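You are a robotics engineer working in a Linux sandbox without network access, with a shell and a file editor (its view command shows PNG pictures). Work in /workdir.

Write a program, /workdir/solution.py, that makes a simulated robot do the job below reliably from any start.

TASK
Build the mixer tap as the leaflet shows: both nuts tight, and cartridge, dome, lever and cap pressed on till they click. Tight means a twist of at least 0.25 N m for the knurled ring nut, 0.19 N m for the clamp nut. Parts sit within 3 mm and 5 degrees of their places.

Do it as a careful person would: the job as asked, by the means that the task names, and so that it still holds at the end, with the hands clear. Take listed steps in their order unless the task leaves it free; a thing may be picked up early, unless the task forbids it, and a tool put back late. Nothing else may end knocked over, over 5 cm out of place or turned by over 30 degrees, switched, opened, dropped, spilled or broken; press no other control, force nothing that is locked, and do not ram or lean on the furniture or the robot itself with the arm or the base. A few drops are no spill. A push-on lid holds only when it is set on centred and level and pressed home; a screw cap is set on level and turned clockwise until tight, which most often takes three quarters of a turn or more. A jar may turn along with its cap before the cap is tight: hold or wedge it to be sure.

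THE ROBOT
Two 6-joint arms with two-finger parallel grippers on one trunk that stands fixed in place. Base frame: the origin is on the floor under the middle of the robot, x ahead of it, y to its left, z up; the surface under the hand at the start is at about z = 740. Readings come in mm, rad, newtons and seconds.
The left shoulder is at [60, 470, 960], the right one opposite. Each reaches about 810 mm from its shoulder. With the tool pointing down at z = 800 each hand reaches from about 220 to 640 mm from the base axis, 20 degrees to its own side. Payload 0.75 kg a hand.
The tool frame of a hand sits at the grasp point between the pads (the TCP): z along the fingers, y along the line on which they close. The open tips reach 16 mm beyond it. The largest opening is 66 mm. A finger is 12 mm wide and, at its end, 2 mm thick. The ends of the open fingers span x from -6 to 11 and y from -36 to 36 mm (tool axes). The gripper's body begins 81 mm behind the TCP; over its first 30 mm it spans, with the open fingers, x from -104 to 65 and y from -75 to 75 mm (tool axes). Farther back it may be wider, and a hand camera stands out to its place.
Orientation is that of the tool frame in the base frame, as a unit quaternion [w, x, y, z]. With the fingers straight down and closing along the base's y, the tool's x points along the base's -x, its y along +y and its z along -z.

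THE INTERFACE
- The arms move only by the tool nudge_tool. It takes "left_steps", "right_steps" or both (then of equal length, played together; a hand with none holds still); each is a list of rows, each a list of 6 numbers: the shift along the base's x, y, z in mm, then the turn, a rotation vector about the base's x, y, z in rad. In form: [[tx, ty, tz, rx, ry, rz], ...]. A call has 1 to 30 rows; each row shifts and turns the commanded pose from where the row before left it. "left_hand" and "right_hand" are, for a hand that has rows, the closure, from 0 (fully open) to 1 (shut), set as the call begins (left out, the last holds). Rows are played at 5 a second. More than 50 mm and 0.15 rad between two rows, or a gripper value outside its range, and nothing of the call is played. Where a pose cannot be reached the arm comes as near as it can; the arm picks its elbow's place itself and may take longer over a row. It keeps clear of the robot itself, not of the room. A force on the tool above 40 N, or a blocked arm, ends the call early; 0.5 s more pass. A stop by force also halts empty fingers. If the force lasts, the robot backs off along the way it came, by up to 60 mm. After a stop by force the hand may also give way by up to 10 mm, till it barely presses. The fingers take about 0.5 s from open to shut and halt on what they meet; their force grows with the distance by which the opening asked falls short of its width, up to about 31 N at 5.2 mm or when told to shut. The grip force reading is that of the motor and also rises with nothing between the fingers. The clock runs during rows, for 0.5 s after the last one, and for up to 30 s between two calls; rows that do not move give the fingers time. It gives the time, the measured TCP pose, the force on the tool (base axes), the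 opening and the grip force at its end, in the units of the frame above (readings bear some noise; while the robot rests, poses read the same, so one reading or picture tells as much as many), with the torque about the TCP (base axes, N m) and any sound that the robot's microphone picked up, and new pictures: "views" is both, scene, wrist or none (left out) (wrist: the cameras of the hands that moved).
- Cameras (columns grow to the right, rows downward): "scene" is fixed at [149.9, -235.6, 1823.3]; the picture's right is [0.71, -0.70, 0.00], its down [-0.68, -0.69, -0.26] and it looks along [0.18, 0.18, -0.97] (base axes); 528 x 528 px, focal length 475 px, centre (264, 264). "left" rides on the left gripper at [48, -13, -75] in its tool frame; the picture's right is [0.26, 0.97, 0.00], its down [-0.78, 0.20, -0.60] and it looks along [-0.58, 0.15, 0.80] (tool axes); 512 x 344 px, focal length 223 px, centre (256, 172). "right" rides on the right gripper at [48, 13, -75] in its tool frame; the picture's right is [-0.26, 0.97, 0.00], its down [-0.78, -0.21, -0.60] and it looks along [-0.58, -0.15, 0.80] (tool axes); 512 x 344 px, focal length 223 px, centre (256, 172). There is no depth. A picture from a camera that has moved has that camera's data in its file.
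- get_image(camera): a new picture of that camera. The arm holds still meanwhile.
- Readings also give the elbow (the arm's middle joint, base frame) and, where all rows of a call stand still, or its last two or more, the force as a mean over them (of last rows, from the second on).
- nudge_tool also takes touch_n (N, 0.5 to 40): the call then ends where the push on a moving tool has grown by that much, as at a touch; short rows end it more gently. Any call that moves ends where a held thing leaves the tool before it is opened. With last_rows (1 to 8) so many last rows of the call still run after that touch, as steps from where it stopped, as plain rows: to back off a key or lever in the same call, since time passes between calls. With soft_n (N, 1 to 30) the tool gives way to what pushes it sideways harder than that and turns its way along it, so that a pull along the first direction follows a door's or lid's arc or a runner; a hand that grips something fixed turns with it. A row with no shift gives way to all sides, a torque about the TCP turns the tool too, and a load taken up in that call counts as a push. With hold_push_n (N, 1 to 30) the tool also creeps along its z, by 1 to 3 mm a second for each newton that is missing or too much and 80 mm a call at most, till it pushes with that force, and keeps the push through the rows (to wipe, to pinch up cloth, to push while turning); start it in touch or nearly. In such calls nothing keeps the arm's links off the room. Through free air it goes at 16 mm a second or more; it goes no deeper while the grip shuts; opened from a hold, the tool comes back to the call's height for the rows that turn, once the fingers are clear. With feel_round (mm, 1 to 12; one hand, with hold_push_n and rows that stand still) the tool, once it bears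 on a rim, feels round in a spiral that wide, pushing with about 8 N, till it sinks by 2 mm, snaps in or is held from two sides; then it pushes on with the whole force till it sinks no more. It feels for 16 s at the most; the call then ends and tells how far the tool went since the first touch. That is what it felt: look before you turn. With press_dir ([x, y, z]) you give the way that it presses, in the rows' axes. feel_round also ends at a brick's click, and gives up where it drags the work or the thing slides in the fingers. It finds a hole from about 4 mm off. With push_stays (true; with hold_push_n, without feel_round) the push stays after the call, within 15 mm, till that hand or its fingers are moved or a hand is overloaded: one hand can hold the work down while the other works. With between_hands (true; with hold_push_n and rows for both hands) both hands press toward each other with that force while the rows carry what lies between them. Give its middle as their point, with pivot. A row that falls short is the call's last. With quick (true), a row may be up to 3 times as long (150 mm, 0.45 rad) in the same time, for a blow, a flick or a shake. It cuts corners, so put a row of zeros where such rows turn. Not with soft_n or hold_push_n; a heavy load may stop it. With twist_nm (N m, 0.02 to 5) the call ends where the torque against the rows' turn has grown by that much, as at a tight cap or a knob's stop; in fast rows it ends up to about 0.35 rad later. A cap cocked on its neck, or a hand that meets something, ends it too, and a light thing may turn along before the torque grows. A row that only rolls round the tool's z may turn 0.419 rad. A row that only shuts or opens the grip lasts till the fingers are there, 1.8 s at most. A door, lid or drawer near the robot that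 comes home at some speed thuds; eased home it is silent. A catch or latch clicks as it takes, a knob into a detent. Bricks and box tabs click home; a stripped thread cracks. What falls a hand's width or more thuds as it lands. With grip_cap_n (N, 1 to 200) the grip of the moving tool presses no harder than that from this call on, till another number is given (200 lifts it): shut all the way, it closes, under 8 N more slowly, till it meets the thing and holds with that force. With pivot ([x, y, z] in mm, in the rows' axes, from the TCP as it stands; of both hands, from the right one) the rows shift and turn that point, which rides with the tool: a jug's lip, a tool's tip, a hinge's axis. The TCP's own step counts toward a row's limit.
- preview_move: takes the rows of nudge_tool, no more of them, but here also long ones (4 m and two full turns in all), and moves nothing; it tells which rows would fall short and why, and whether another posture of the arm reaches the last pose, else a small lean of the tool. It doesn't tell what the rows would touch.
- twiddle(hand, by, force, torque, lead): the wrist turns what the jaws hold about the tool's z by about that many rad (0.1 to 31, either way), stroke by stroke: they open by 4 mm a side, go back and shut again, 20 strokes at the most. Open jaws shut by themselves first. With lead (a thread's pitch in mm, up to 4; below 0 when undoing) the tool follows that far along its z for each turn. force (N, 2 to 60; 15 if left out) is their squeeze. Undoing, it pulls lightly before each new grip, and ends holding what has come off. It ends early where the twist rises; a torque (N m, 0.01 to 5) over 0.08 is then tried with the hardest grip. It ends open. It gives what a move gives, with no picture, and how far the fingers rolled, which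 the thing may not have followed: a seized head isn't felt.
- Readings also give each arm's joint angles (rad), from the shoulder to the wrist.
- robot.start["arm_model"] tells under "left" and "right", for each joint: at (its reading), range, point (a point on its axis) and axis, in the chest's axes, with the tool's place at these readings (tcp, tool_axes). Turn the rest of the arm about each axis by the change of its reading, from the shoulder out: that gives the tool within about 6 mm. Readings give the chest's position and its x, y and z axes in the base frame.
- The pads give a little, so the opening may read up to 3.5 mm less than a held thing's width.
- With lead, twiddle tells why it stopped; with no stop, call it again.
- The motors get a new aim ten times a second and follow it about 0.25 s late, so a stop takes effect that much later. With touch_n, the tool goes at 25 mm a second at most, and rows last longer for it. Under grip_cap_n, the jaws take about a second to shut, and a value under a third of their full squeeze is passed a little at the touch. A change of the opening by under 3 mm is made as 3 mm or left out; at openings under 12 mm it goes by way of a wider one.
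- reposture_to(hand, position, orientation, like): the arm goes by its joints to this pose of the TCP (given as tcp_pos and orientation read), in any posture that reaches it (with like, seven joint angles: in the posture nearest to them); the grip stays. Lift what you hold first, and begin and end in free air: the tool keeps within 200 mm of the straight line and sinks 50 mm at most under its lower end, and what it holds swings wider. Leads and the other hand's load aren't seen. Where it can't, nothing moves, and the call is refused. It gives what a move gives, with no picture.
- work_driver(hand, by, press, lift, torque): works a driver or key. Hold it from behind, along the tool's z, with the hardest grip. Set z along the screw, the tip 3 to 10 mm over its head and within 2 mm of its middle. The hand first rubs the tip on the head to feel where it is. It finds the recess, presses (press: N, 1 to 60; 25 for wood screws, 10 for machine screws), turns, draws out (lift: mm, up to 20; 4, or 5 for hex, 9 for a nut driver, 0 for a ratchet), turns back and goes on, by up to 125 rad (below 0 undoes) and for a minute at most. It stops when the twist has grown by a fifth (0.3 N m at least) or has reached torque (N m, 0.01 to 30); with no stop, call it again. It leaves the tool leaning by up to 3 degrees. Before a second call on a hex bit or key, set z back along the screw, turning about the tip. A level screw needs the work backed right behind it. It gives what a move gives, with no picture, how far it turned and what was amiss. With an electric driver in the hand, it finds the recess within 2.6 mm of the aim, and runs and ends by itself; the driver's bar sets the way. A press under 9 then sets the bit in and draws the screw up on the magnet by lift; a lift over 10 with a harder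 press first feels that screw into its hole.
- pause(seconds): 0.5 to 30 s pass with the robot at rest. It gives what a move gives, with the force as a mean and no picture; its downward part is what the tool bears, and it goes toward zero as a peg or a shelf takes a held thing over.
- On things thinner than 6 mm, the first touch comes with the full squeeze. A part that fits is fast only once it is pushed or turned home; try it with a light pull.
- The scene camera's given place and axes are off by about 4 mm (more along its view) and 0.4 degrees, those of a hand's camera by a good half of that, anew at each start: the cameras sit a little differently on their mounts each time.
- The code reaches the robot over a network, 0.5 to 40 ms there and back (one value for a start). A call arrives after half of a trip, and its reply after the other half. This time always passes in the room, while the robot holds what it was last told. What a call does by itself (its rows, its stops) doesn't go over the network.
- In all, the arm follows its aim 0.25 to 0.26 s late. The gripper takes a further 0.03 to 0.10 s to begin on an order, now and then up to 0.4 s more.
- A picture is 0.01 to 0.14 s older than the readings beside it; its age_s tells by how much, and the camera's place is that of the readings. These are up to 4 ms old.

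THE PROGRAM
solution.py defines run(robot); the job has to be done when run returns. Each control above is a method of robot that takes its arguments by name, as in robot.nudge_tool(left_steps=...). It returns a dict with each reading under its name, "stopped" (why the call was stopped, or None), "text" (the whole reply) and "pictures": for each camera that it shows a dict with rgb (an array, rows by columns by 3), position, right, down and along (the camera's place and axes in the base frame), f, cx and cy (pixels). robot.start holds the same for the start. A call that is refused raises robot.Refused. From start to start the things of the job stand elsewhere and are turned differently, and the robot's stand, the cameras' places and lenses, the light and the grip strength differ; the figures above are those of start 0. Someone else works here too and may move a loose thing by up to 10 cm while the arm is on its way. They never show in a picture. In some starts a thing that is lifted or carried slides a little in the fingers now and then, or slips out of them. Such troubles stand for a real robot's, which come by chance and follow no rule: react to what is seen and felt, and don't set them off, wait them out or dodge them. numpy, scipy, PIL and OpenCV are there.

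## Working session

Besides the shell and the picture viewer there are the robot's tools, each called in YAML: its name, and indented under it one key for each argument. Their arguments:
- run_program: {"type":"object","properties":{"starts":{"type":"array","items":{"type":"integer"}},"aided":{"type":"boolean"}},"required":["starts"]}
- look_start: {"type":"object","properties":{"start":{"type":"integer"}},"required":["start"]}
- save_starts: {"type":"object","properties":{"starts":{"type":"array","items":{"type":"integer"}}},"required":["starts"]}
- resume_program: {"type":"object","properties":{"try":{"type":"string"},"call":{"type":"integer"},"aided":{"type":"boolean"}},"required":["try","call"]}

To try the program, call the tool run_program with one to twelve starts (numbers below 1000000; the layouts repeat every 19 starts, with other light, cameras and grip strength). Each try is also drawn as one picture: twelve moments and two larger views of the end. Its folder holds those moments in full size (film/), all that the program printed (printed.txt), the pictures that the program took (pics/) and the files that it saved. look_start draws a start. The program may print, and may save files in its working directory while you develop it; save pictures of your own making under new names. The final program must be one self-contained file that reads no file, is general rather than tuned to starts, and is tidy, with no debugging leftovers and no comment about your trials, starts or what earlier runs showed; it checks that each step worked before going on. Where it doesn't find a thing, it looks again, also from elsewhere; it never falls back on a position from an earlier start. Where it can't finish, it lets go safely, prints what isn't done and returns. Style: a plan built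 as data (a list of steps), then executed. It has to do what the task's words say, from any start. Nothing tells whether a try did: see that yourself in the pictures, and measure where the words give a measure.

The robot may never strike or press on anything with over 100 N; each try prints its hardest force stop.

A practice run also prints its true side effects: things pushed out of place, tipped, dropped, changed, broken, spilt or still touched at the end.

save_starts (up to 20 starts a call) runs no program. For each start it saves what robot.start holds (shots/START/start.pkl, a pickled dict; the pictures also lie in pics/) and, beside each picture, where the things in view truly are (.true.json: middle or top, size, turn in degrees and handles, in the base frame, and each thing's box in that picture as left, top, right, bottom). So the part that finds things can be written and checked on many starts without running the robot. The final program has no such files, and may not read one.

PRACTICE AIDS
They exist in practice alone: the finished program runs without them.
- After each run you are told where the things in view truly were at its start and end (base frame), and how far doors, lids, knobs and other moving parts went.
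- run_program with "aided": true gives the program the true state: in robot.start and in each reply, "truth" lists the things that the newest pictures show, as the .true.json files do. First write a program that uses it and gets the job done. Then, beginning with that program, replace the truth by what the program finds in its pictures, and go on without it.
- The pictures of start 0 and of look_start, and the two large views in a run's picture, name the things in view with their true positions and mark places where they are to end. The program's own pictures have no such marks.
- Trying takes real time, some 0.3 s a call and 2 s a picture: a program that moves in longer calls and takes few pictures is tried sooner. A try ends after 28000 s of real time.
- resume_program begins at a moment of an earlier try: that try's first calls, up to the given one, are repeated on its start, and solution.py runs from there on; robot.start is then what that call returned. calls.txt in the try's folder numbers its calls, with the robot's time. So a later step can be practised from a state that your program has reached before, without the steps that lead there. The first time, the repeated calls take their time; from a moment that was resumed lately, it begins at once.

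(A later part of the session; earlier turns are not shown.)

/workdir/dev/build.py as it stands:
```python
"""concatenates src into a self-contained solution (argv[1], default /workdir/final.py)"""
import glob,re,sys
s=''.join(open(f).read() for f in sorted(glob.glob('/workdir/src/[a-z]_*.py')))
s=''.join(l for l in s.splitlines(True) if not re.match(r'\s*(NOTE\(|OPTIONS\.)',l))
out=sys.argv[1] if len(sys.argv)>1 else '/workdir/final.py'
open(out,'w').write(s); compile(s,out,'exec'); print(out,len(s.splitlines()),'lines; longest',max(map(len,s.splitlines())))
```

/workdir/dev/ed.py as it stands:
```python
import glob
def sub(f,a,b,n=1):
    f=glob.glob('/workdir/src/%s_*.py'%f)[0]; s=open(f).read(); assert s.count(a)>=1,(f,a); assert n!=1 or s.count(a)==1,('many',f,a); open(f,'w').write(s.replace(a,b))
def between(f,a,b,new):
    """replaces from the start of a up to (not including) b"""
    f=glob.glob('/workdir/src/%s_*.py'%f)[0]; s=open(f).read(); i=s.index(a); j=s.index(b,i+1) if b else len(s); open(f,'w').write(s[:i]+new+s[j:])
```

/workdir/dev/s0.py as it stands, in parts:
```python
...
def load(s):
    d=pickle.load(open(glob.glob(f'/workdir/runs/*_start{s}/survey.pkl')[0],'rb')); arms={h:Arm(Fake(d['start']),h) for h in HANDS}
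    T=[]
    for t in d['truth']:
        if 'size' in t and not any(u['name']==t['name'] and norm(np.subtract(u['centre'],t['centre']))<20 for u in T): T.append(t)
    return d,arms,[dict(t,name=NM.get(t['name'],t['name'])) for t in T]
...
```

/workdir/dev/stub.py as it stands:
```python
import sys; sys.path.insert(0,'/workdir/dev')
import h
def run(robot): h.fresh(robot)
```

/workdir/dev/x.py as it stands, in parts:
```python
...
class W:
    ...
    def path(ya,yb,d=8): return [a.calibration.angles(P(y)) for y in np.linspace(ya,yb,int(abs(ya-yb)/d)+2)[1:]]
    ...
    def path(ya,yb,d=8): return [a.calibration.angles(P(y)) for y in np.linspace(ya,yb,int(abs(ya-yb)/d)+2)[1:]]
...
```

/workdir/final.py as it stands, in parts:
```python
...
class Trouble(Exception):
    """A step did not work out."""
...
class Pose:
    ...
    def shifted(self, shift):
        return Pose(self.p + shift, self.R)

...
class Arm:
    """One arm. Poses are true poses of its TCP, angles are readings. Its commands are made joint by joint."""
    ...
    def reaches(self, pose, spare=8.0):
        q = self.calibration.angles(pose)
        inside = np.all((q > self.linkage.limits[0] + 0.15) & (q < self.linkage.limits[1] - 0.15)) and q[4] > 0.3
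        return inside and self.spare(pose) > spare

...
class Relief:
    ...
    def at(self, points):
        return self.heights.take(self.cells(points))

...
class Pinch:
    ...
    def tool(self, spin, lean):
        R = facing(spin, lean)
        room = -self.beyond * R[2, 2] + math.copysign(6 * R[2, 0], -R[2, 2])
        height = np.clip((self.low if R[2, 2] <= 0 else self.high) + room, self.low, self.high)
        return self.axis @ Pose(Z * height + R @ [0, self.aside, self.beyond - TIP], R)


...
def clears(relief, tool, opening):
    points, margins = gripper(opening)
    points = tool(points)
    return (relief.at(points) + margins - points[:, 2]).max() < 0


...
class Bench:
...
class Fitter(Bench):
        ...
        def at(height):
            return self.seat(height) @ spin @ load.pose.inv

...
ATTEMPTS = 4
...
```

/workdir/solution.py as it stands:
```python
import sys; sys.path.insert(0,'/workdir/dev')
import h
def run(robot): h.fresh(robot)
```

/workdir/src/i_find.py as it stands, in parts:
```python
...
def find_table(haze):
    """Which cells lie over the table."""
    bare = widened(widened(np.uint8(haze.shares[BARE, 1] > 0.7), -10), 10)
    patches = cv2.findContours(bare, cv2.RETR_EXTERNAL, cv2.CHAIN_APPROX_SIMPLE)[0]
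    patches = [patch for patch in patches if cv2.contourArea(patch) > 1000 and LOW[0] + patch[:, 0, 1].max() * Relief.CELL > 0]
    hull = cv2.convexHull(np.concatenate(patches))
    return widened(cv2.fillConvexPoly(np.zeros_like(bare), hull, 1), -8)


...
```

```bash
cd /workdir; grep -n 'next(\|max(options\|min(options\|max(\[' src/*.py | cut -c1-190; cat src/d_vision.py | sed -n 1,119p
```

```text
src/b_shapes.py:157:        return np.max([solid.depth(points) for solid in self.solids], axis=0)
src/g_arm.py:215:            step = min(options[1:], key=lambda option: option[0])[1]
src/i_find.py:22:    thing.pose = max(options, key=lambda option: option[0])[1]
src/i_find.py:102:    score, foot = max(options, key=lambda option: option[0])
src/k_bench.py:140:        self.fixed = Relief(self.board.pose, np.float32(np.max([self.bare.heights, widened(leaflet, 6), TABLE_Z + clutter, trunk], axis=0)))
src/l_build.py:39:        return next(step for step in self.fittings if step.part == name)
src/l_build.py:121:            if not (move := next(self.moves(step, things, around), None)):
src/l_build.py:158:        share, thing = max(options, key=lambda option: option[0])
src/l_build.py:257:        tip = next((tip for tip in range(10, 0, -2) if arm.reaches(self.hooked(at(step.entry + 13), tip), 4)), 0)
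src/l_build.py:276:        goal = next(height for height in np.arange(step.catch, step.entry + 9)
src/l_build.py:348:        tool = next(tool for tool in tools if arm.reaches(tool.shifted(Z * 30), 10))
src/l_build.py:395:        poses = max(options, key=lambda option: option[0])[1]


# ---------------------------------------------------------------- pictures and edges

# One finger in the tool frame, y counted outward from its pad: the blade and the bulge behind it.
FINGER_HULLS = [
    np.array([(x, y, z) for x, z, deep in ((5, 17, 3), (-6, 17, 3), (-28, -53, 27), (12, -29, 27)) for y in (0, deep)], float),
    np.array([(x, y, z) for x, z in ((12, -29), (20, -35), (23, -44), (23, -60), (10, -70), (-28, -53), (-28, -74))
              for y in (0, 27)], float)]


@dataclass
class Edges:
    """Points of a model, and the edges in a picture that they were matched with."""
    points: np.ndarray
    normals: np.ndarray
    targets: np.ndarray
    weights: np.ndarray
    strengths: np.ndarray
    rows: np.ndarray
    sought: float       # the weight of all points that should have shown


def tinted(slopes, tints):
    """How much of a change in colour goes toward the tints."""
    return np.minimum(norm(slopes), np.where(norm(tints) > 0, (slopes * tints).sum(-1), np.inf))


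class Picture:
    def __init__(self, data, gains=1):
        self.rgb = data["rgb"]
        self.balance(gains)
        self.f, self.centre = data["f"], np.array([data["cx"], data["cy"]]) - 0.5
        axes = Rotation.from_matrix(np.c_[data["right"], data["down"], data["along"]]).as_matrix()
        self.camera = self.given = Pose(data["position"], axes)
        self.free = np.ones(self.rgb.shape[:2], np.uint8)

    def balance(self, gains):
        self.image = cv2.GaussianBlur(self.rgb * np.float32(gains), (0, 0), 0.7)

    def mask_fingers(self, tool, opening):
        self.free[:] = 1
        for side, hull in itertools.product((1, -1), FINGER_HULLS):
            corners = self.project(tool((hull + Y * opening / 2) * [1, side, 1]))
            cv2.fillConvexPoly(self.free, cv2.convexHull(corners.astype(np.int32)), 0)
        self.free = cv2.erode(self.free, np.ones((7, 7), np.uint8))

    def project(self, points):
        d = (points - self.camera.p) @ self.camera.R
        return np.clip(self.centre + self.f * d[..., :2] / np.maximum(d[..., 2:], 1e-3), -3000, 3000)

    def sample(self, pixels, image=None):
        """The image's values at any array of pixel places."""
        image = self.image if image is None else image
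        flat = pixels.reshape(-1, 2).astype(np.float32)
        padded = np.zeros((len(flat) // 512 + 1, 512, 2), np.float32)
        padded.reshape(-1, 2)[:len(flat)] = flat
        values = cv2.remap(image, padded, None, cv2.INTER_LINEAR, borderMode=cv2.BORDER_CONSTANT)
        return values.reshape(-1, *image.shape[2:])[:len(flat)].reshape(pixels.shape[:-1] + image.shape[2:])

    def shows(self, pixels):
        inside = np.all((pixels > 3) & (pixels < np.array(self.free.shape[::-1]) - 4), axis=-1)
        return inside & (self.sample(pixels, self.free) > 0)

    @functools.lru_cache(10)
    def slopes(self, blur):
        """How each colour's logarithm changes per pixel, to the right and downward."""
        image = cv2.GaussianBlur(np.log(self.image + 12), (0, 0), blur)
        return [cv2.Sobel(image, cv2.CV_32F, *way, scale=1 / 8) * self.free[..., None] for way in ((1, 0), (0, 1))]

    def rise(self, blur, pixels, normals, tints):
        """How steeply the picture takes on the tints, going inward across an outline."""
        slope = -sum(self.sample(pixels, self.slopes(blur)[k]) * normals[..., k:k + 1] for k in (0, 1))
        return tinted(slope, tints)

    def expect(self, thing, others=()):
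        """The visible pieces of a thing's outline: points, pixels, ways out and along, weights, rows of its wires."""
        wires, eye = thing.shape.wires, thing.pose.inv(self.camera.p)
        points, out, shown = outline(wires, eye)
        rows = np.flatnonzero(shown & self.shows(self.project(thing.pose(points))))
        rows = rows[~thing.shape.hides(Shape.beside(wires, points, out)[rows], eye)]
        points, out = thing.pose(points), out @ thing.pose.R.T
        for other in others:
            if other is not thing and len(rows):
                back = other.pose.inv
                rows = rows[~other.shape.hides(back(points[rows] + out[rows]), back(self.camera.p))]
        points, out, wires = points[rows], out[rows], wires[rows]
        pixels = self.project(points)
        along = self.project(points + wires[:, 3:6] @ thing.pose.R.T * 0.1) - pixels
        weights = np.minimum(norm(along) * 10 * wires[:, 17] / 5, 1)
        along = unit(along)
        normals = along[:, ::-1] * [1, -1]
        normals *= np.sign(((self.project(points + out * 0.1) - pixels) * normals).sum(1, keepdims=True))
        return points, pixels, normals, along, weights, rows

    def match(self, thing, span, others=()):
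        """Seeks, within span pixels across each visible piece of a thing's outline, the best edge."""
        points, pixels, normals, along, weights, rows = self.expect(thing, others)
        offsets, wires = np.arange(-span - 1, span + 1.1, 0.5), thing.shape.wires[rows]
        places = pixels[:, None] + normals[:, None] * offsets[:, None]
        profile = sum(self.sample(places + along[:, None] * k) for k in (-1.5, 0, 1.5)) / 3
        slope, offsets, tint = profile[:, :-2] - profile[:, 2:], offsets[1:-1], wires[:, None, 12:15]
        rise = tinted(slope, tint)
        peak = (rise[:, 1:-1] >= rise[:, :-2]) & (rise[:, 1:-1] > rise[:, 2:])
        merit = rise[:, 1:-1] * peak * np.exp(-(offsets[1:-1] / span) ** 2)
        best, each = merit.argmax(1) + 1, np.arange(len(rows))
        before, at, after = (rise[each, best + k] for k in (-1, 0, 1))
        across = offsets[best] + np.clip(0.25 * (before - after) / np.minimum(before - 2 * at + after, -1e-6), -0.5, 0.5)
        targets = pixels + normals * across[:, None]
        good = (merit[each, best - 1] > 0) & (at > 3.5) & self.shows(targets)
        trust = weights * at ** 2 / (at ** 2 + 36)
        return Edges(points[good], normals[good], targets[good], trust[good], at[good], rows[good], weights.sum())

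    def misfit(self, points, edges, scale):
        """The edges' distances from the points (pixels), their robust weights, and the pixels per mm of shift."""
        miss = ((edges.targets - self.project(points)) * edges.normals).sum(1)
        d = (points - self.camera.p) @ self.camera.R
        pull = self.f / d[:, 2:] * np.c_[edges.normals, -(edges.normals * d[:, :2]).sum(1) / d[:, 2]]
        return miss, edges.weights * 0.3 / (scale ** 2 + miss ** 2), pull @ self.camera.R.T
```

```bash
cd /workdir; python3 - <<'E'
import sys; sys.path.insert(0,'dev')
from ed import *
sub('l','''        goal = next(height for height in np.arange(step.catch, step.entry + 9)
                    if clears(relief, at(height).shifted(Z * 1.5), arm.load.grasp.pinch.opening))
''','''        goal = next((height for height in np.arange(step.catch, step.entry + 9)
                     if clears(relief, at(height).shifted(Z * 1.5), arm.load.grasp.pinch.opening)), None)
        if goal is None:
            raise Trouble(f"the {step.part} sits askew in the fingers")
''')
sub('l','''        tool = next(tool for tool in tools if arm.reaches(tool.shifted(Z * 30), 10))
''','''        if not (tool := next((tool for tool in tools if arm.reaches(tool.shifted(Z * 30), 10)), None)):
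            raise Trouble("the tap is out of reach")
''')
sub('i','''    hull = cv2.convexHull(np.concatenate(patches))
''','''    if not patches:
        raise Trouble("the table is not in sight")
    hull = cv2.convexHull(np.concatenate(patches))
''')
E
cp dev/stub.py solution.py; python3 dev/build.py /tmp/final.py; python3 -m pyflakes /tmp/final.py 2>&1 | head; wc -l /tmp/final.py
```

```text
/tmp/final.py 2295 lines; longest 140
python3.13: No module named pyflakes
2295 /tmp/final.py
```

run_program:
  starts: [114,115,116,119,121,125,127,128,131,147]
  aided: true

```text
start 114: the program ran to its end; ended at 1317 s after 624 calls; force stops 0; side effects: none; picture: runs/044_start114/film.png
truly, at the start (base frame, mm): base seal middle [366.0, 76.0, 765.0], turned -90.0 degrees; base ring middle [325.0, -28.0, 762.0], turned 146.0 degrees; slide ring middle [366.0, 161.0, 766.0], turned -90.0 degrees; swivel spout middle [580.0, -307.0, 761.0], turned 88.0 degrees; slide ring middle [466.0, 161.0, 766.0], turned -90.0 degrees; limiter ring middle [386.0, -169.0, 760.0], turned -84.0 degrees; knurled ring nut middle [313.0, 279.0, 757.0], turned 123.0 degrees; tap cartridge middle [408.0, -366.0, 773.0], turned 178.0 degrees; clamp nut middle [438.0, 303.0, 761.0], turned 111.0 degrees; dome cover middle [300.0, -117.0, 768.0], turned 166.0 degrees; mixer lever middle [348.0, -283.0, 769.0], turned 0.0 degrees; lever cap middle [301.0, -187.0, 753.0], turned -45.0 degrees; tap body middle [441.0, -49.0, 820.0], turned -90.0 degrees; tap parts board middle [416.0, -49.0, 760.0], turned -90.0 degrees; fudge box middle [446.0, -462.0, 749.0], turned -3.0 degrees; leaflet middle [737.0, -109.0, 873.0], turned -79.0 degrees
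truly, at the end (base frame, mm): base seal middle [440.0, -50.0, 772.0], turned -128.0 degrees; base ring middle [440.0, -51.0, 781.0], turned 156.0 degrees; slide ring middle [441.0, -51.0, 853.0], turned 74.0 degrees; swivel spout middle [355.0, -50.0, 825.0], turned -91.0 degrees; slide ring middle [441.0, -51.0, 790.0], turned 12.0 degrees; knurled ring nut middle [440.0, -50.0, 863.0], turned 11.0 degrees; clamp nut middle [440.0, -50.0, 883.0], turned 72.0 degrees; dome cover middle [440.0, -50.0, 886.0], turned 169.0 degrees; mixer lever middle [396.0, -50.0, 921.0], turned -90.0 degrees; lever cap middle [440.0, -50.0, 935.0], turned 25.0 degrees; cup divider middle [443.0, 584.0, 806.0], turned -90.0 degrees; brown mailer left inner wall middle [358.0, -533.0, 741.0], turned to 0.0 degrees (shut 90.0, open 0.0); brown mailer left wall top middle [358.0, -567.0, 741.0], turned to 0.0 degrees (shut 90.0, open 0.0); brown mailer left front ear middle [269.0, -611.0, 741.0], turned to -0.0 degrees (shut 90.0, open 0.0); fudge box middle [446.0, -462.0, 749.0], turned -3.0 degrees; brown mailer left outer wall middle [358.0, -602.0, 741.0], turned to -0.0 degrees (shut 90.0, open 0.0)
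truly, parts that move: brown mailer left inner wall turns from 90 (shut) to 0 (open) degrees: 0 at the start, 0 to 0 on the way, 0 at the end; brown mailer left wall top turns from 90 (shut) to 0 (open) degrees: 0 at the start, 0 to 0 on the way, 0 at the end; brown mailer left outer wall turns from 90 (shut) to 0 (open) degrees: -0 at the start, -0 to -0 on the way, -0 at the end; brown mailer left front ear turns from 90 (shut) to 0 (open) degrees: -0 at the start, -0 to -0 on the way, -0 at the end; brown mailer left back ear turns from 90 (shut) to 0 (open) degrees: 0 at the start, 0 to 0 on the way, 0 at the end
the tap is built
clock 1317 cpu 95 calls 624 rss 356

start 115: the program ran to its end; ended at 1363 s after 654 calls; force stops 0; side effects: none; picture: runs/044_start115/film.png
truly, at the start (base frame, mm): base seal middle [416.0, 26.0, 765.0], turned -90.0 degrees; base ring middle [541.0, 33.0, 762.0], turned -101.0 degrees; slide ring middle [416.0, 111.0, 766.0], turned -90.0 degrees; swivel spout middle [528.0, -300.0, 787.0], turned 0.0 degrees; slide ring middle [516.0, 111.0, 766.0], turned -90.0 degrees; limiter ring middle [367.0, -35.0, 760.0], turned 70.0 degrees; knurled ring nut middle [378.0, 198.0, 762.0], turned -55.0 degrees; tap cartridge middle [370.0, -156.0, 774.0], turned 23.0 degrees; clamp nut middle [539.0, 204.0, 766.0], turned -37.0 degrees; dome cover middle [461.0, -289.0, 772.0], turned -90.0 degrees; mixer lever middle [358.0, -377.0, 769.0], turned -14.0 degrees; lever cap middle [430.0, -359.0, 761.0], turned 47.0 degrees; tap body middle [491.0, -99.0, 820.0], turned -90.0 degrees; tap parts board middle [466.0, -99.0, 760.0], turned -90.0 degrees
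truly, at the end (base frame, mm): base seal middle [491.0, -98.0, 772.0], turned -177.0 degrees; base ring middle [491.0, -99.0, 781.0], turned 141.0 degrees; swivel spout middle [405.0, -98.0, 825.0], turned -91.0 degrees; slide ring middle [491.0, -99.0, 790.0], turned 147.0 degrees; limiter ring middle [491.0, -99.0, 897.0], turned -169.0 degrees; clamp nut middle [491.0, -99.0, 883.0], turned -97.0 degrees; dome cover middle [491.0, -99.0, 886.0], turned -31.0 degrees; mixer lever middle [447.0, -99.0, 921.0], turned -90.0 degrees; lever cap middle [491.0, -99.0, 935.0], turned 110.0 degrees; cup divider middle [493.0, 534.0, 806.0], turned -90.0 degrees; brown mailer left inner wall middle [409.0, -583.0, 741.0], turned to 0.0 degrees (shut 90.0, open 0.0); brown mailer left front ear middle [320.0, -661.0, 741.0], turned to -0.0 degrees (shut 90.0, open 0.0); brown mailer left wall top middle [409.0, -617.0, 741.0], turned to 0.0 degrees (shut 90.0, open 0.0); fudge box middle [496.0, -512.0, 749.0], turned -3.0 degrees; brown mailer left outer wall middle [409.0, -652.0, 741.0], turned to -0.0 degrees (shut 90.0, open 0.0); brown mailer left back ear middle [498.0, -661.0, 741.0], turned to 0.0 degrees (shut 90.0, open 0.0)
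truly, parts that move: brown mailer left inner wall turns from 90 (shut) to 0 (open) degrees: 0 at the start, 0 to 0 on the way, 0 at the end; brown mailer left front ear turns from 90 (shut) to 0 (open) degrees: -0 at the start, -0 to -0 on the way, -0 at the end; brown mailer left wall top turns from 90 (shut) to 0 (open) degrees: 0 at the start, 0 to 0 on the way, 0 at the end; brown mailer left outer wall turns from 90 (shut) to 0 (open) degrees: -0 at the start, -0 to -0 on the way, -0 at the end; brown mailer left back ear turns from 90 (shut) to 0 (open) degrees: 0 at the start, 0 to 0 on the way, 0 at the end
fit the lower slide ring: the slide ring does not go on
the tap is built
clock 1363 cpu 91 calls 654 rss 355

start 116: the program ran to its end; ended at 1649 s after 780 calls; force stops 0; side effects: none; picture: runs/044_start116/film.png
truly, at the start (base frame, mm): base seal middle [416.0, 26.0, 765.0], turned -90.0 degrees; base ring middle [516.0, 26.0, 762.0], turned -90.0 degrees; slide ring middle [416.0, 111.0, 766.0], turned -90.0 degrees; swivel spout middle [620.0, -309.0, 761.0], turned 80.0 degrees; slide ring middle [516.0, 111.0, 766.0], turned -90.0 degrees; limiter ring middle [355.0, -174.0, 755.0], turned -112.0 degrees; knurled ring nut middle [367.0, 229.0, 758.0], turned 103.0 degrees; tap cartridge middle [461.0, -214.0, 790.0], turned -90.0 degrees; clamp nut middle [504.0, 218.0, 766.0], turned -47.0 degrees; dome cover middle [461.0, -289.0, 772.0], turned -90.0 degrees; mixer lever middle [398.0, -333.0, 769.0], turned 0.0 degrees; lever cap middle [450.0, -433.0, 761.0], turned 7.0 degrees; tap body middle [491.0, -99.0, 820.0], turned -90.0 degrees; tap parts board middle [466.0, -99.0, 760.0], turned -90.0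 degrees
truly, at the end (base frame, mm): base seal middle [492.0, -98.0, 772.0], turned -155.0 degrees; base ring middle [491.0, -99.0, 781.0], turned -150.0 degrees; slide ring middle [492.0, -99.0, 790.0], turned -180.0 degrees; limiter ring middle [491.0, -99.0, 897.0], turned 170.0 degrees; clamp nut middle [492.0, -99.0, 883.0], turned -111.0 degrees; dome cover middle [492.0, -99.0, 886.0], turned 56.0 degrees; mixer lever middle [448.0, -99.0, 921.0], turned -90.0 degrees; lever cap middle [492.0, -99.0, 936.0], turned 55.0 degrees; cup divider middle [493.0, 534.0, 806.0], turned -90.0 degrees; brown mailer left inner wall middle [408.0, -583.0, 741.0], turned to 0.0 degrees (shut 90.0, open 0.0); brown mailer left front ear middle [319.0, -661.0, 741.0], turned to -0.0 degrees (shut 90.0, open 0.0); brown mailer left wall top middle [408.0, -617.0, 741.0], turned to 0.0 degrees (shut 90.0, open 0.0); brown mailer left outer wall middle [408.0, -652.0, 741.0], turned to -0.0 degrees (shut 90.0, open 0.0); fudge box middle [509.0, -514.0, 749.0], turned -9.0 degrees; brown mailer left back ear middle [498.0, -661.0, 741.0], turned to 0.0 degrees (shut 90.0, open 0.0)
truly, parts that move: brown mailer left inner wall turns from 90 (shut) to 0 (open) degrees: 0 at the start, 0 to 0 on the way, 0 at the end; brown mailer left front ear turns from 90 (shut) to 0 (open) degrees: -0 at the start, -0 to -0 on the way, -0 at the end; brown mailer left wall top turns from 90 (shut) to 0 (open) degrees: 0 at the start, 0 to 0 on the way, 0 at the end; brown mailer left outer wall turns from 90 (shut) to 0 (open) degrees: -0 at the start, -0 to -0 on the way, -0 at the end; brown mailer left lid wing turns from 90 (shut) to 0 (open) degrees: 0 at the start, 0 to 0 on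 the way, 0 at the end; brown mailer left back ear turns from 90 (shut) to 0 (open) degrees: 0 at the start, 0 to 0 on the way, 0 at the end
fit the spout: the right arm was stopped: stopped in row 14 (right hand): the held thing left the tool; the commanded pose is now the measured one
set the cap on: the cap sits askew in the fingers
set the cap on: the cap sits askew in the fingers
set the cap on: the cap sits askew in the fingers
the tap is built
clock 1649 cpu 124 calls 780 rss 364

start 119: the program ran to its end; ended at 1275 s after 603 calls; force stops 0; side effects: none; picture: runs/044_start119/film.png
truly, at the start (base frame, mm): base seal middle [316.0, 76.0, 765.0], turned -90.0 degrees; base ring middle [416.0, 76.0, 762.0], turned -90.0 degrees; slide ring middle [316.0, 161.0, 766.0], turned -90.0 degrees; swivel spout middle [516.0, -279.0, 761.0], turned 84.0 degrees; slide ring middle [416.0, 161.0, 766.0], turned -90.0 degrees; limiter ring middle [293.0, -38.0, 760.0], turned 125.0 degrees; knurled ring nut middle [304.0, 286.0, 762.0], turned 98.0 degrees; tap cartridge middle [297.0, -153.0, 773.0], turned -148.0 degrees; clamp nut middle [400.0, 275.0, 766.0], turned -167.0 degrees; dome cover middle [402.0, -400.0, 768.0], turned 82.0 degrees; mixer lever middle [247.0, -270.0, 769.0], turned -102.0 degrees; lever cap middle [384.0, -185.0, 761.0], turned -170.0 degrees; tap body middle [391.0, -49.0, 820.0], turned -90.0 degrees; fudge box middle [396.0, -462.0, 749.0], turned -3.0 degrees; tap parts board middle [366.0, -49.0, 760.0], turned -90.0 degrees; brown mailer left inner wall middle [308.0, -533.0, 741.0], turned to 0.0 degrees (shut 90.0, open 0.0)
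truly, at the end (base frame, mm): base ring middle [392.0, -51.0, 781.0], turned 25.0 degrees; swivel spout middle [306.0, -49.0, 825.0], turned -91.0 degrees; limiter ring middle [392.0, -50.0, 897.0], turned 107.0 degrees; knurled ring nut middle [392.0, -50.0, 863.0], turned -164.0 degrees; tap cartridge middle [392.0, -51.0, 888.0], turned -74.0 degrees; clamp nut middle [392.0, -50.0, 883.0], turned -103.0 degrees; dome cover middle [392.0, -50.0, 886.0], turned -20.0 degrees; mixer lever middle [348.0, -49.0, 921.0], turned -92.0 degrees; lever cap middle [391.0, -51.0, 935.0], turned -111.0 degrees; brown mailer left inner wall middle [308.0, -533.0, 741.0], turned to 0.0 degrees (shut 90.0, open 0.0); brown mailer left wall top middle [308.0, -567.0, 741.0], turned to 0.0 degrees (shut 90.0, open 0.0); fudge box middle [396.0, -462.0, 749.0], turned -3.0 degrees; brown mailer left front ear middle [219.0, -611.0, 741.0], turned to -0.0 degrees (shut 90.0, open 0.0); brown mailer left outer wall middle [308.0, -602.0, 741.0], turned to -0.0 degrees (shut 90.0, open 0.0); brown mailer left back ear middle [398.0, -611.0, 741.0], turned to 0.0 degrees (shut 90.0, open 0.0); brown mailer front wall middle [218.0, -727.0, 741.0], turned to 0.0 degrees (shut 90.0, open 0.0)
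truly, parts that move: brown mailer left inner wall turns from 90 (shut) to 0 (open) degrees: 0 at the start, 0 to 0 on the way, 0 at the end; brown mailer left wall top turns from 90 (shut) to 0 (open) degrees: 0 at the start, 0 to 0 on the way, 0 at the end; brown mailer left back ear turns from 90 (shut) to 0 (open) degrees: 0 at the start, 0 to 0 on the way, 0 at the end; brown mailer left outer wall turns from 90 (shut) to 0 (open) degrees: -0 at the start, -0 to -0 on the way, -0 at the end; brown mailer left front ear turns from 90 (shut) to 0 (open) degrees: -0 at the start, -0 to -0 on the way, -0 at the end; brown mailer left lid wing turns from 90 (shut) to 0 (open) degrees: 0 at the start, 0 to 0 on the way, 0 at the end; brown mailer front wall turns from 90 (shut) to 0 (open) degrees: 0 at the start, 0 to 0 on the way, 0 at the end
fit the upper slide ring: the slide ring does not go on
the tap is built
clock 1275 cpu 97 calls 603 rss 355

start 121: the program ran to its end; ended at 1425 s after 669 calls; force stops 0; side effects: none; picture: runs/044_start121/film.png
truly, at the start (base frame, mm): base seal middle [416.0, 26.0, 765.0], turned -90.0 degrees; base ring middle [516.0, 26.0, 762.0], turned -90.0 degrees; slide ring middle [416.0, 111.0, 766.0], turned -90.0 degrees; swivel spout middle [528.0, -300.0, 787.0], turned 0.0 degrees; slide ring middle [516.0, 111.0, 766.0], turned -90.0 degrees; limiter ring middle [372.0, -129.0, 760.0], turned 43.0 degrees; knurled ring nut middle [364.0, 239.0, 756.0], turned -168.0 degrees; tap cartridge middle [461.0, -214.0, 790.0], turned -90.0 degrees; clamp nut middle [446.0, 208.0, 766.0], turned 25.0 degrees; dome cover middle [461.0, -289.0, 772.0], turned -90.0 degrees; mixer lever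 middle [398.0, -333.0, 769.0], turned 0.0 degrees; tap body middle [491.0, -99.0, 820.0], turned -90.0 degrees; tap parts board middle [466.0, -99.0, 760.0], turned -90.0 degrees; leaflet middle [697.0, -200.0, 873.0], turned -92.0 degrees
truly, at the end (base frame, mm): base seal middle [491.0, -99.0, 772.0], turned -174.0 degrees; base ring middle [491.0, -99.0, 781.0], turned 165.0 degrees; slide ring middle [491.0, -99.0, 790.0], turned -107.0 degrees; swivel spout middle [405.0, -98.0, 825.0], turned -91.0 degrees; limiter ring middle [491.0, -99.0, 897.0], turned -4.0 degrees; knurled ring nut middle [491.0, -99.0, 863.0], turned 31.0 degrees; clamp nut middle [491.0, -99.0, 883.0], turned -100.0 degrees; dome cover middle [491.0, -99.0, 886.0], turned -90.0 degrees; mixer lever middle [447.0, -100.0, 921.0], turned -90.0 degrees; lever cap middle [491.0, -100.0, 935.0], turned -45.0 degrees; cup divider middle [493.0, 534.0, 806.0], turned -90.0 degrees; brown mailer left inner wall middle [408.0, -583.0, 741.0], turned to 0.0 degrees (shut 90.0, open 0.0); brown mailer left front ear middle [319.0, -661.0, 741.0], turned to -0.0 degrees (shut 90.0, open 0.0); brown mailer left wall top middle [408.0, -617.0, 741.0], turned to 0.0 degrees (shut 90.0, open 0.0); fudge box middle [496.0, -512.0, 749.0], turned -3.0 degrees; brown mailer left outer wall middle [408.0, -652.0, 741.0], turned to -0.0 degrees (shut 90.0, open 0.0)
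truly, parts that move: brown mailer left inner wall turns from 90 (shut) to 0 (open) degrees: 0 at the start, 0 to 0 on the way, 0 at the end; brown mailer left front ear turns from 90 (shut) to 0 (open) degrees: -0 at the start, -0 to -0 on the way, -0 at the end; brown mailer left wall top turns from 90 (shut) to 0 (open) degrees: 0 at the start, 0 to 0 on the way, 0 at the end; brown mailer left outer wall turns from 90 (shut) to 0 (open) degrees: -0 at the start, -0 to -0 on the way, -0 at the end; brown mailer left back ear turns from 90 (shut) to 0 (open) degrees: 0 at the start, 0 to 0 on the way, 0 at the end; brown mailer left lid wing turns from 90 (shut) to 0 (open) degrees: 0 at the start, 0 to 0 on the way, 0 at the end
the tap is built
clock 1425 cpu 122 calls 669 rss 353

start 125: the program ran to its end; ended at 1455 s after 743 calls; force stops 0; side effects: none; picture: runs/044_start125/film.png
truly, at the start (base frame, mm): base seal middle [416.0, 76.0, 765.0], turned -90.0 degrees; base ring middle [516.0, 76.0, 762.0], turned -90.0 degrees; slide ring middle [416.0, 161.0, 766.0], turned -90.0 degrees; swivel spout middle [562.0, -319.0, 772.0], turned 5.0 degrees; slide ring middle [516.0, 161.0, 766.0], turned -90.0 degrees; limiter ring middle [384.0, -64.0, 760.0], turned -65.0 degrees; knurled ring nut middle [416.0, 296.0, 760.0], turned 142.0 degrees; tap cartridge middle [461.0, -164.0, 790.0], turned -90.0 degrees; clamp nut middle [542.0, 237.0, 766.0], turned -45.0 degrees; dome cover middle [461.0, -239.0, 772.0], turned -90.0 degrees; mixer lever middle [337.0, -175.0, 760.0], turned -143.0 degrees; lever cap middle [371.0, -354.0, 761.0], turned -134.0 degrees; tap body middle [491.0, -49.0, 820.0], turned -90.0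 degrees; tap parts board middle [466.0, -49.0, 760.0], turned -90.0 degrees; fudge box middle [496.0, -462.0, 749.0], turned -3.0 degrees; brown mailer left inner wall middle [408.0, -533.0, 741.0], turned to 0.0 degrees (shut 90.0, open 0.0)
truly, at the end (base frame, mm): base seal middle [492.0, -48.0, 772.0], turned -112.0 degrees; base ring middle [492.0, -48.0, 781.0], turned -77.0 degrees; slide ring middle [492.0, -48.0, 790.0], turned -91.0 degrees; swivel spout middle [406.0, -46.0, 825.0], turned -91.0 degrees; slide ring middle [493.0, -49.0, 853.0], turned 178.0 degrees; limiter ring middle [492.0, -48.0, 897.0], turned 160.0 degrees; knurled ring nut middle [492.0, -48.0, 863.0], turned -171.0 degrees; clamp nut middle [492.0, -48.0, 883.0], turned -132.0 degrees; dome cover middle [492.0, -48.0, 886.0], turned 121.0 degrees; mixer lever middle [448.0, -49.0, 921.0], turned -90.0 degrees; lever cap middle [492.0, -48.0, 935.0], turned 77.0 degrees; brown mailer left front ear middle [319.0, -611.0, 741.0], turned to -0.0 degrees (shut 90.0, open 0.0); brown mailer left inner wall middle [408.0, -533.0, 741.0], turned to 0.0 degrees (shut 90.0, open 0.0); brown mailer left wall top middle [408.0, -567.0, 741.0], turned to 0.0 degrees (shut 90.0, open 0.0); cup divider middle [493.0, 584.0, 806.0], turned -90.0 degrees; brown mailer left outer wall middle [408.0, -602.0, 741.0], turned to -0.0 degrees (shut 90.0, open 0.0)
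truly, parts that move: brown mailer left inner wall turns from 90 (shut) to 0 (open) degrees: 0 at the start, 0 to 0 on the way, 0 at the end; brown mailer left front ear turns from 90 (shut) to 0 (open) degrees: -0 at the start, -0 to -0 on the way, -0 at the end; brown mailer left wall top turns from 90 (shut) to 0 (open) degrees: 0 at the start, 0 to 0 on the way, 0 at the end; brown mailer left outer wall turns from 90 (shut) to 0 (open) degrees: -0 at the start, -0 to -0 on the way, -0 at the end; brown mailer left lid wing turns from 90 (shut) to 0 (open) degrees: 0 at the start, 0 to 0 on the way, 0 at the end; brown mailer left back ear turns from 90 (shut) to 0 (open) degrees: 0 at the start, 0 to 0 on the way, 0 at the end
the tap is built
clock 1454 cpu 104 calls 743 rss 369

start 127: the program ran to its end; ended at 1462 s after 729 calls; force stops 0; side effects: none; picture: runs/044_start127/film.png
truly, at the start (base frame, mm): base seal middle [416.0, 76.0, 765.0], turned -90.0 degrees; base ring middle [516.0, 76.0, 762.0], turned -90.0 degrees; slide ring middle [416.0, 161.0, 766.0], turned -90.0 degrees; swivel spout middle [528.0, -250.0, 787.0], turned 0.0 degrees; slide ring middle [516.0, 161.0, 766.0], turned -90.0 degrees; limiter ring middle [461.0, -383.0, 760.0], turned 136.0 degrees; knurled ring nut middle [392.0, 271.0, 762.0], turned 60.0 degrees; tap cartridge middle [363.0, 8.0, 773.0], turned -87.0 degrees; clamp nut middle [497.0, 269.0, 766.0], turned 29.0 degrees; dome cover middle [461.0, -239.0, 772.0], turned -90.0 degrees; mixer lever middle [351.0, -351.0, 769.0], turned -134.0 degrees; lever cap middle [374.0, -77.0, 761.0], turned 76.0 degrees; tap body middle [491.0, -49.0, 820.0], turned -90.0 degrees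; tap parts board middle [466.0, -49.0, 760.0], turned -90.0 degrees
truly, at the end (base frame, mm): base seal middle [493.0, -47.0, 772.0], turned -117.0 degrees; base ring middle [493.0, -48.0, 781.0], turned -145.0 degrees; swivel spout middle [407.0, -48.0, 825.0], turned -90.0 degrees; slide ring middle [493.0, -48.0, 790.0], turned 155.0 degrees; knurled ring nut middle [493.0, -47.0, 863.0], turned 48.0 degrees; clamp nut middle [493.0, -47.0, 883.0], turned -70.0 degrees; dome cover middle [493.0, -47.0, 886.0], turned 105.0 degrees; mixer lever middle [449.0, -47.0, 921.0], turned -91.0 degrees; lever cap middle [493.0, -48.0, 935.0], turned -42.0 degrees; brown mailer left front ear middle [320.0, -611.0, 741.0], turned to -0.0 degrees (shut 90.0, open 0.0); brown mailer left inner wall middle [409.0, -533.0, 741.0], turned to 0.0 degrees (shut 90.0, open 0.0); brown mailer left wall top middle [409.0, -567.0, 741.0], turned to 0.0 degrees (shut 90.0, open 0.0); cup divider middle [493.0, 584.0, 806.0], turned -90.0 degrees; brown mailer left outer wall middle [409.0, -602.0, 741.0], turned to -0.0 degrees (shut 90.0, open 0.0); fudge box middle [496.0, -462.0, 749.0], turned -3.0 degrees; brown mailer front wall middle [319.0, -727.0, 741.0], turned to 0.0 degrees (shut 90.0, open 0.0)
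truly, parts that move: brown mailer left front ear turns from 90 (shut) to 0 (open) degrees: -0 at the start, -0 to -0 on the way, -0 at the end; brown mailer left inner wall turns from 90 (shut) to 0 (open) degrees: 0 at the start, 0 to 0 on the way, 0 at the end; brown mailer left wall top turns from 90 (shut) to 0 (open) degrees: 0 at the start, 0 to 0 on the way, 0 at the end; brown mailer left outer wall turns from 90 (shut) to 0 (open) degrees: -0 at the start, -0 to -0 on the way, -0 at the end; brown mailer left lid wing turns from 90 (shut) to 0 (open) degrees: 0 at the start, 0 to 0 on the way, 0 at the end; brown mailer left back ear turns from 90 (shut) to 0 (open) degrees: 0 at the start, 0 to 0 on the way, 0 at the end; brown mailer front wall turns from 90 (shut) to 0 (open) degrees: 0 at the start, 0 to 0 on the way, 0 at the end
fit the base ring: the left arm was stopped: stopped in row 9 (left hand): the held thing left the tool; the commanded pose is now the measured one
the tap is built
clock 1462 cpu 102 calls 729 rss 356

start 128: the program ran to its end; ended at 1555 s after 755 calls; force stops 0; side effects: none; picture: runs/044_start128/film.png
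truly, at the start (base frame, mm): base seal middle [416.0, 26.0, 765.0], turned -90.0 degrees; base ring middle [565.0, 36.0, 762.0], turned -175.0 degrees; slide ring middle [416.0, 111.0, 766.0], turned -90.0 degrees; swivel spout middle [528.0, -300.0, 787.0], turned 0.0 degrees; slide ring middle [516.0, 111.0, 766.0], turned -90.0 degrees; limiter ring middle [382.0, -53.0, 760.0], turned 156.0 degrees; knurled ring nut middle [363.0, 247.0, 755.0], turned 49.0 degrees; tap cartridge middle [276.0, -177.0, 758.0], turned 16.0 degrees; clamp nut middle [527.0, 253.0, 761.0], turned -150.0 degrees; dome cover middle [461.0, -289.0, 772.0], turned -90.0 degrees; mixer lever middle [356.0, -356.0, 763.0], turned 18.0 degrees; lever cap middle [527.0, -479.0, 745.0], turned 177.0 degrees; tap body middle [491.0, -99.0, 820.0], turned -90.0 degrees; tap parts board middle [466.0, -99.0, 760.0], turned -90.0 degrees
truly, at the end (base frame, mm): base ring middle [493.0, -98.0, 781.0], turned 66.0 degrees; swivel spout middle [408.0, -98.0, 825.0], turned -90.0 degrees; limiter ring middle [493.0, -98.0, 897.0], turned -66.0 degrees; knurled ring nut middle [493.0, -98.0, 863.0], turned -90.0 degrees; clamp nut middle [493.0, -98.0, 883.0], turned -156.0 degrees; dome cover middle [493.0, -98.0, 886.0], turned 110.0 degrees; mixer lever middle [450.0, -96.0, 921.0], turned -91.0 degrees; lever cap middle [494.0, -97.0, 935.0], turned 29.0 degrees; cup divider middle [493.0, 534.0, 806.0], turned -90.0 degrees; brown mailer left inner wall middle [408.0, -583.0, 741.0], turned to 0.0 degrees (shut 90.0, open 0.0); brown mailer left front ear middle [319.0, -661.0, 741.0], turned to -0.0 degrees (shut 90.0, open 0.0); brown mailer left wall top middle [408.0, -617.0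, 741.0], turned to 0.0 degrees (shut 90.0, open 0.0); fudge box middle [496.0, -512.0, 749.0], turned -3.0 degrees; brown mailer left outer wall middle [408.0, -652.0, 741.0], turned to -0.0 degrees (shut 90.0, open 0.0); brown mailer left back ear middle [498.0, -661.0, 741.0], turned to 0.0 degrees (shut 90.0, open 0.0)
truly, parts that move: brown mailer left inner wall turns from 90 (shut) to 0 (open) degrees: 0 at the start, 0 to 0 on the way, 0 at the end; brown mailer left front ear turns from 90 (shut) to 0 (open) degrees: -0 at the start, -0 to -0 on the way, -0 at the end; brown mailer left wall top turns from 90 (shut) to 0 (open) degrees: 0 at the start, 0 to 0 on the way, 0 at the end; brown mailer left outer wall turns from 90 (shut) to 0 (open) degrees: -0 at the start, -0 to -0 on the way, -0 at the end; brown mailer left back ear turns from 90 (shut) to 0 (open) degrees: 0 at the start, 0 to 0 on the way, 0 at the end
fit the base ring: the left arm was stopped: stopped in row 6 (left hand): the held thing left the tool; the commanded pose is now the measured one
fit the limiter ring: the limiter ring sits askew in the fingers
the tap is built
clock 1554 cpu 107 calls 755 rss 358

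start 131: the program ran to its end; ended at 1158 s after 551 calls; force stops 0; side effects: none; picture: runs/044_start131/film.png
truly, at the start (base frame, mm): base seal middle [416.0, -24.0, 765.0], turned -90.0 degrees; base ring middle [516.0, -24.0, 762.0], turned -90.0 degrees; slide ring middle [416.0, 61.0, 766.0], turned -90.0 degrees; swivel spout middle [528.0, -350.0, 787.0], turned 0.0 degrees; slide ring middle [516.0, 61.0, 766.0], turned -90.0 degrees; limiter ring middle [394.0, -131.0, 760.0], turned 86.0 degrees; knurled ring nut middle [350.0, 183.0, 755.0], turned 131.0 degrees; tap cartridge middle [387.0, -301.0, 773.0], turned 73.0 degrees; clamp nut middle [522.0, 179.0, 766.0], turned 77.0 degrees; dome cover middle [461.0, -339.0, 772.0], turned -90.0 degrees; mixer lever middle [371.0, -404.0, 769.0], turned 12.0 degrees; lever cap middle [471.0, -433.0, 761.0], turned 72.0 degrees; tap body middle [491.0, -149.0, 820.0], turned -90.0 degrees; tap parts board middle [466.0, -149.0, 760.0], turned -90.0 degrees; leaflet middle [751.0, -72.0, 873.0], turned -83.0 degrees; fudge box middle [496.0, -562.0, 749.0], turned -3.0 degrees
truly, at the end (base frame, mm): base seal middle [491.0, -149.0, 772.0], turned -143.0 degrees; base ring middle [491.0, -149.0, 781.0], turned -106.0 degrees; swivel spout middle [405.0, -149.0, 825.0], turned -91.0 degrees; limiter ring middle [491.0, -149.0, 897.0], turned 100.0 degrees; knurled ring nut middle [490.0, -150.0, 863.0], turned -124.0 degrees; clamp nut middle [490.0, -150.0, 883.0], turned -24.0 degrees; dome cover middle [490.0, -150.0, 886.0], turned -120.0 degrees; mixer lever middle [446.0, -151.0, 921.0], turned -88.0 degrees; lever cap middle [490.0, -149.0, 935.0], turned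 146.0 degrees; cup divider middle [493.0, 484.0, 806.0], turned -90.0 degrees; brown mailer left inner wall middle [408.0, -633.0, 741.0], turned to 0.0 degrees (shut 90.0, open 0.0); fudge box middle [496.0, -562.0, 749.0], turned -3.0 degrees; brown mailer left wall top middle [408.0, -667.0, 741.0], turned to 0.0 degrees (shut 90.0, open 0.0); brown mailer left front ear middle [319.0, -711.0, 741.0], turned to -0.0 degrees (shut 90.0, open 0.0); brown mailer left outer wall middle [408.0, -702.0, 741.0], turned to -0.0 degrees (shut 90.0, open 0.0)
truly, parts that move: brown mailer left inner wall turns from 90 (shut) to 0 (open) degrees: 0 at the start, 0 to 0 on the way, 0 at the end; brown mailer left wall top turns from 90 (shut) to 0 (open) degrees: 0 at the start, 0 to 0 on the way, 0 at the end; brown mailer left outer wall turns from 90 (shut) to 0 (open) degrees: -0 at the start, -0 to -0 on the way, -0 at the end; brown mailer left front ear turns from 90 (shut) to 0 (open) degrees: -0 at the start, -0 to -0 on the way, -0 at the end
the tap is built
clock 1157 cpu 89 calls 551 rss 351

start 147: the program ran to its end; ended at 1351 s after 645 calls; force stops 0; side effects: none; picture: runs/044_start147/film.png
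truly, at the start (base frame, mm): base seal middle [416.0, 26.0, 765.0], turned -90.0 degrees; base ring middle [565.0, 36.0, 762.0], turned -175.0 degrees; slide ring middle [416.0, 111.0, 766.0], turned -90.0 degrees; swivel spout middle [528.0, -300.0, 787.0], turned 0.0 degrees; slide ring middle [516.0, 111.0, 766.0], turned -90.0 degrees; limiter ring middle [382.0, -53.0, 760.0], turned 156.0 degrees; knurled ring nut middle [363.0, 247.0, 755.0], turned 49.0 degrees; tap cartridge middle [276.0, -177.0, 758.0], turned 16.0 degrees; clamp nut middle [527.0, 253.0, 761.0], turned -150.0 degrees; dome cover middle [461.0, -289.0, 772.0], turned -90.0 degrees; mixer lever middle [356.0, -356.0, 763.0], turned 18.0 degrees; lever cap middle [527.0, -479.0, 745.0], turned 177.0 degrees; tap body middle [491.0, -99.0, 820.0], turned -90.0 degrees; tap parts board middle [466.0, -99.0, 760.0], turned -90.0 degrees
truly, at the end (base frame, mm): base ring middle [492.0, -99.0, 781.0], turned 108.0 degrees; swivel spout middle [406.0, -99.0, 825.0], turned -90.0 degrees; knurled ring nut middle [491.0, -99.0, 863.0], turned -70.0 degrees; clamp nut middle [491.0, -99.0, 883.0], turned -158.0 degrees; dome cover middle [491.0, -99.0, 886.0], turned -45.0 degrees; mixer lever middle [448.0, -98.0, 921.0], turned -91.0 degrees; lever cap middle [492.0, -99.0, 935.0], turned -44.0 degrees; cup divider middle [493.0, 534.0, 806.0], turned -90.0 degrees; brown mailer left inner wall middle [408.0, -583.0, 741.0], turned to 0.0 degrees (shut 90.0, open 0.0); brown mailer left front ear middle [319.0, -661.0, 741.0], turned to -0.0 degrees (shut 90.0, open 0.0); brown mailer left wall top middle [408.0, -617.0, 741.0], turned to 0.0 degrees (shut 90.0, open 0.0); fudge box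 middle [496.0, -512.0, 749.0], turned -3.0 degrees; brown mailer left outer wall middle [408.0, -652.0, 741.0], turned to -0.0 degrees (shut 90.0, open 0.0); brown mailer left back ear middle [498.0, -661.0, 741.0], turned to 0.0 degrees (shut 90.0, open 0.0)
truly, parts that move: brown mailer left inner wall turns from 90 (shut) to 0 (open) degrees: 0 at the start, 0 to 0 on the way, 0 at the end; brown mailer left front ear turns from 90 (shut) to 0 (open) degrees: -0 at the start, -0 to -0 on the way, -0 at the end; brown mailer left wall top turns from 90 (shut) to 0 (open) degrees: 0 at the start, 0 to 0 on the way, 0 at the end; brown mailer left outer wall turns from 90 (shut) to 0 (open) degrees: -0 at the start, -0 to -0 on the way, -0 at the end; brown mailer left back ear turns from 90 (shut) to 0 (open) degrees: 0 at the start, 0 to 0 on the way, 0 at the end
the tap is built
clock 1351 cpu 96 calls 645 rss 359
```

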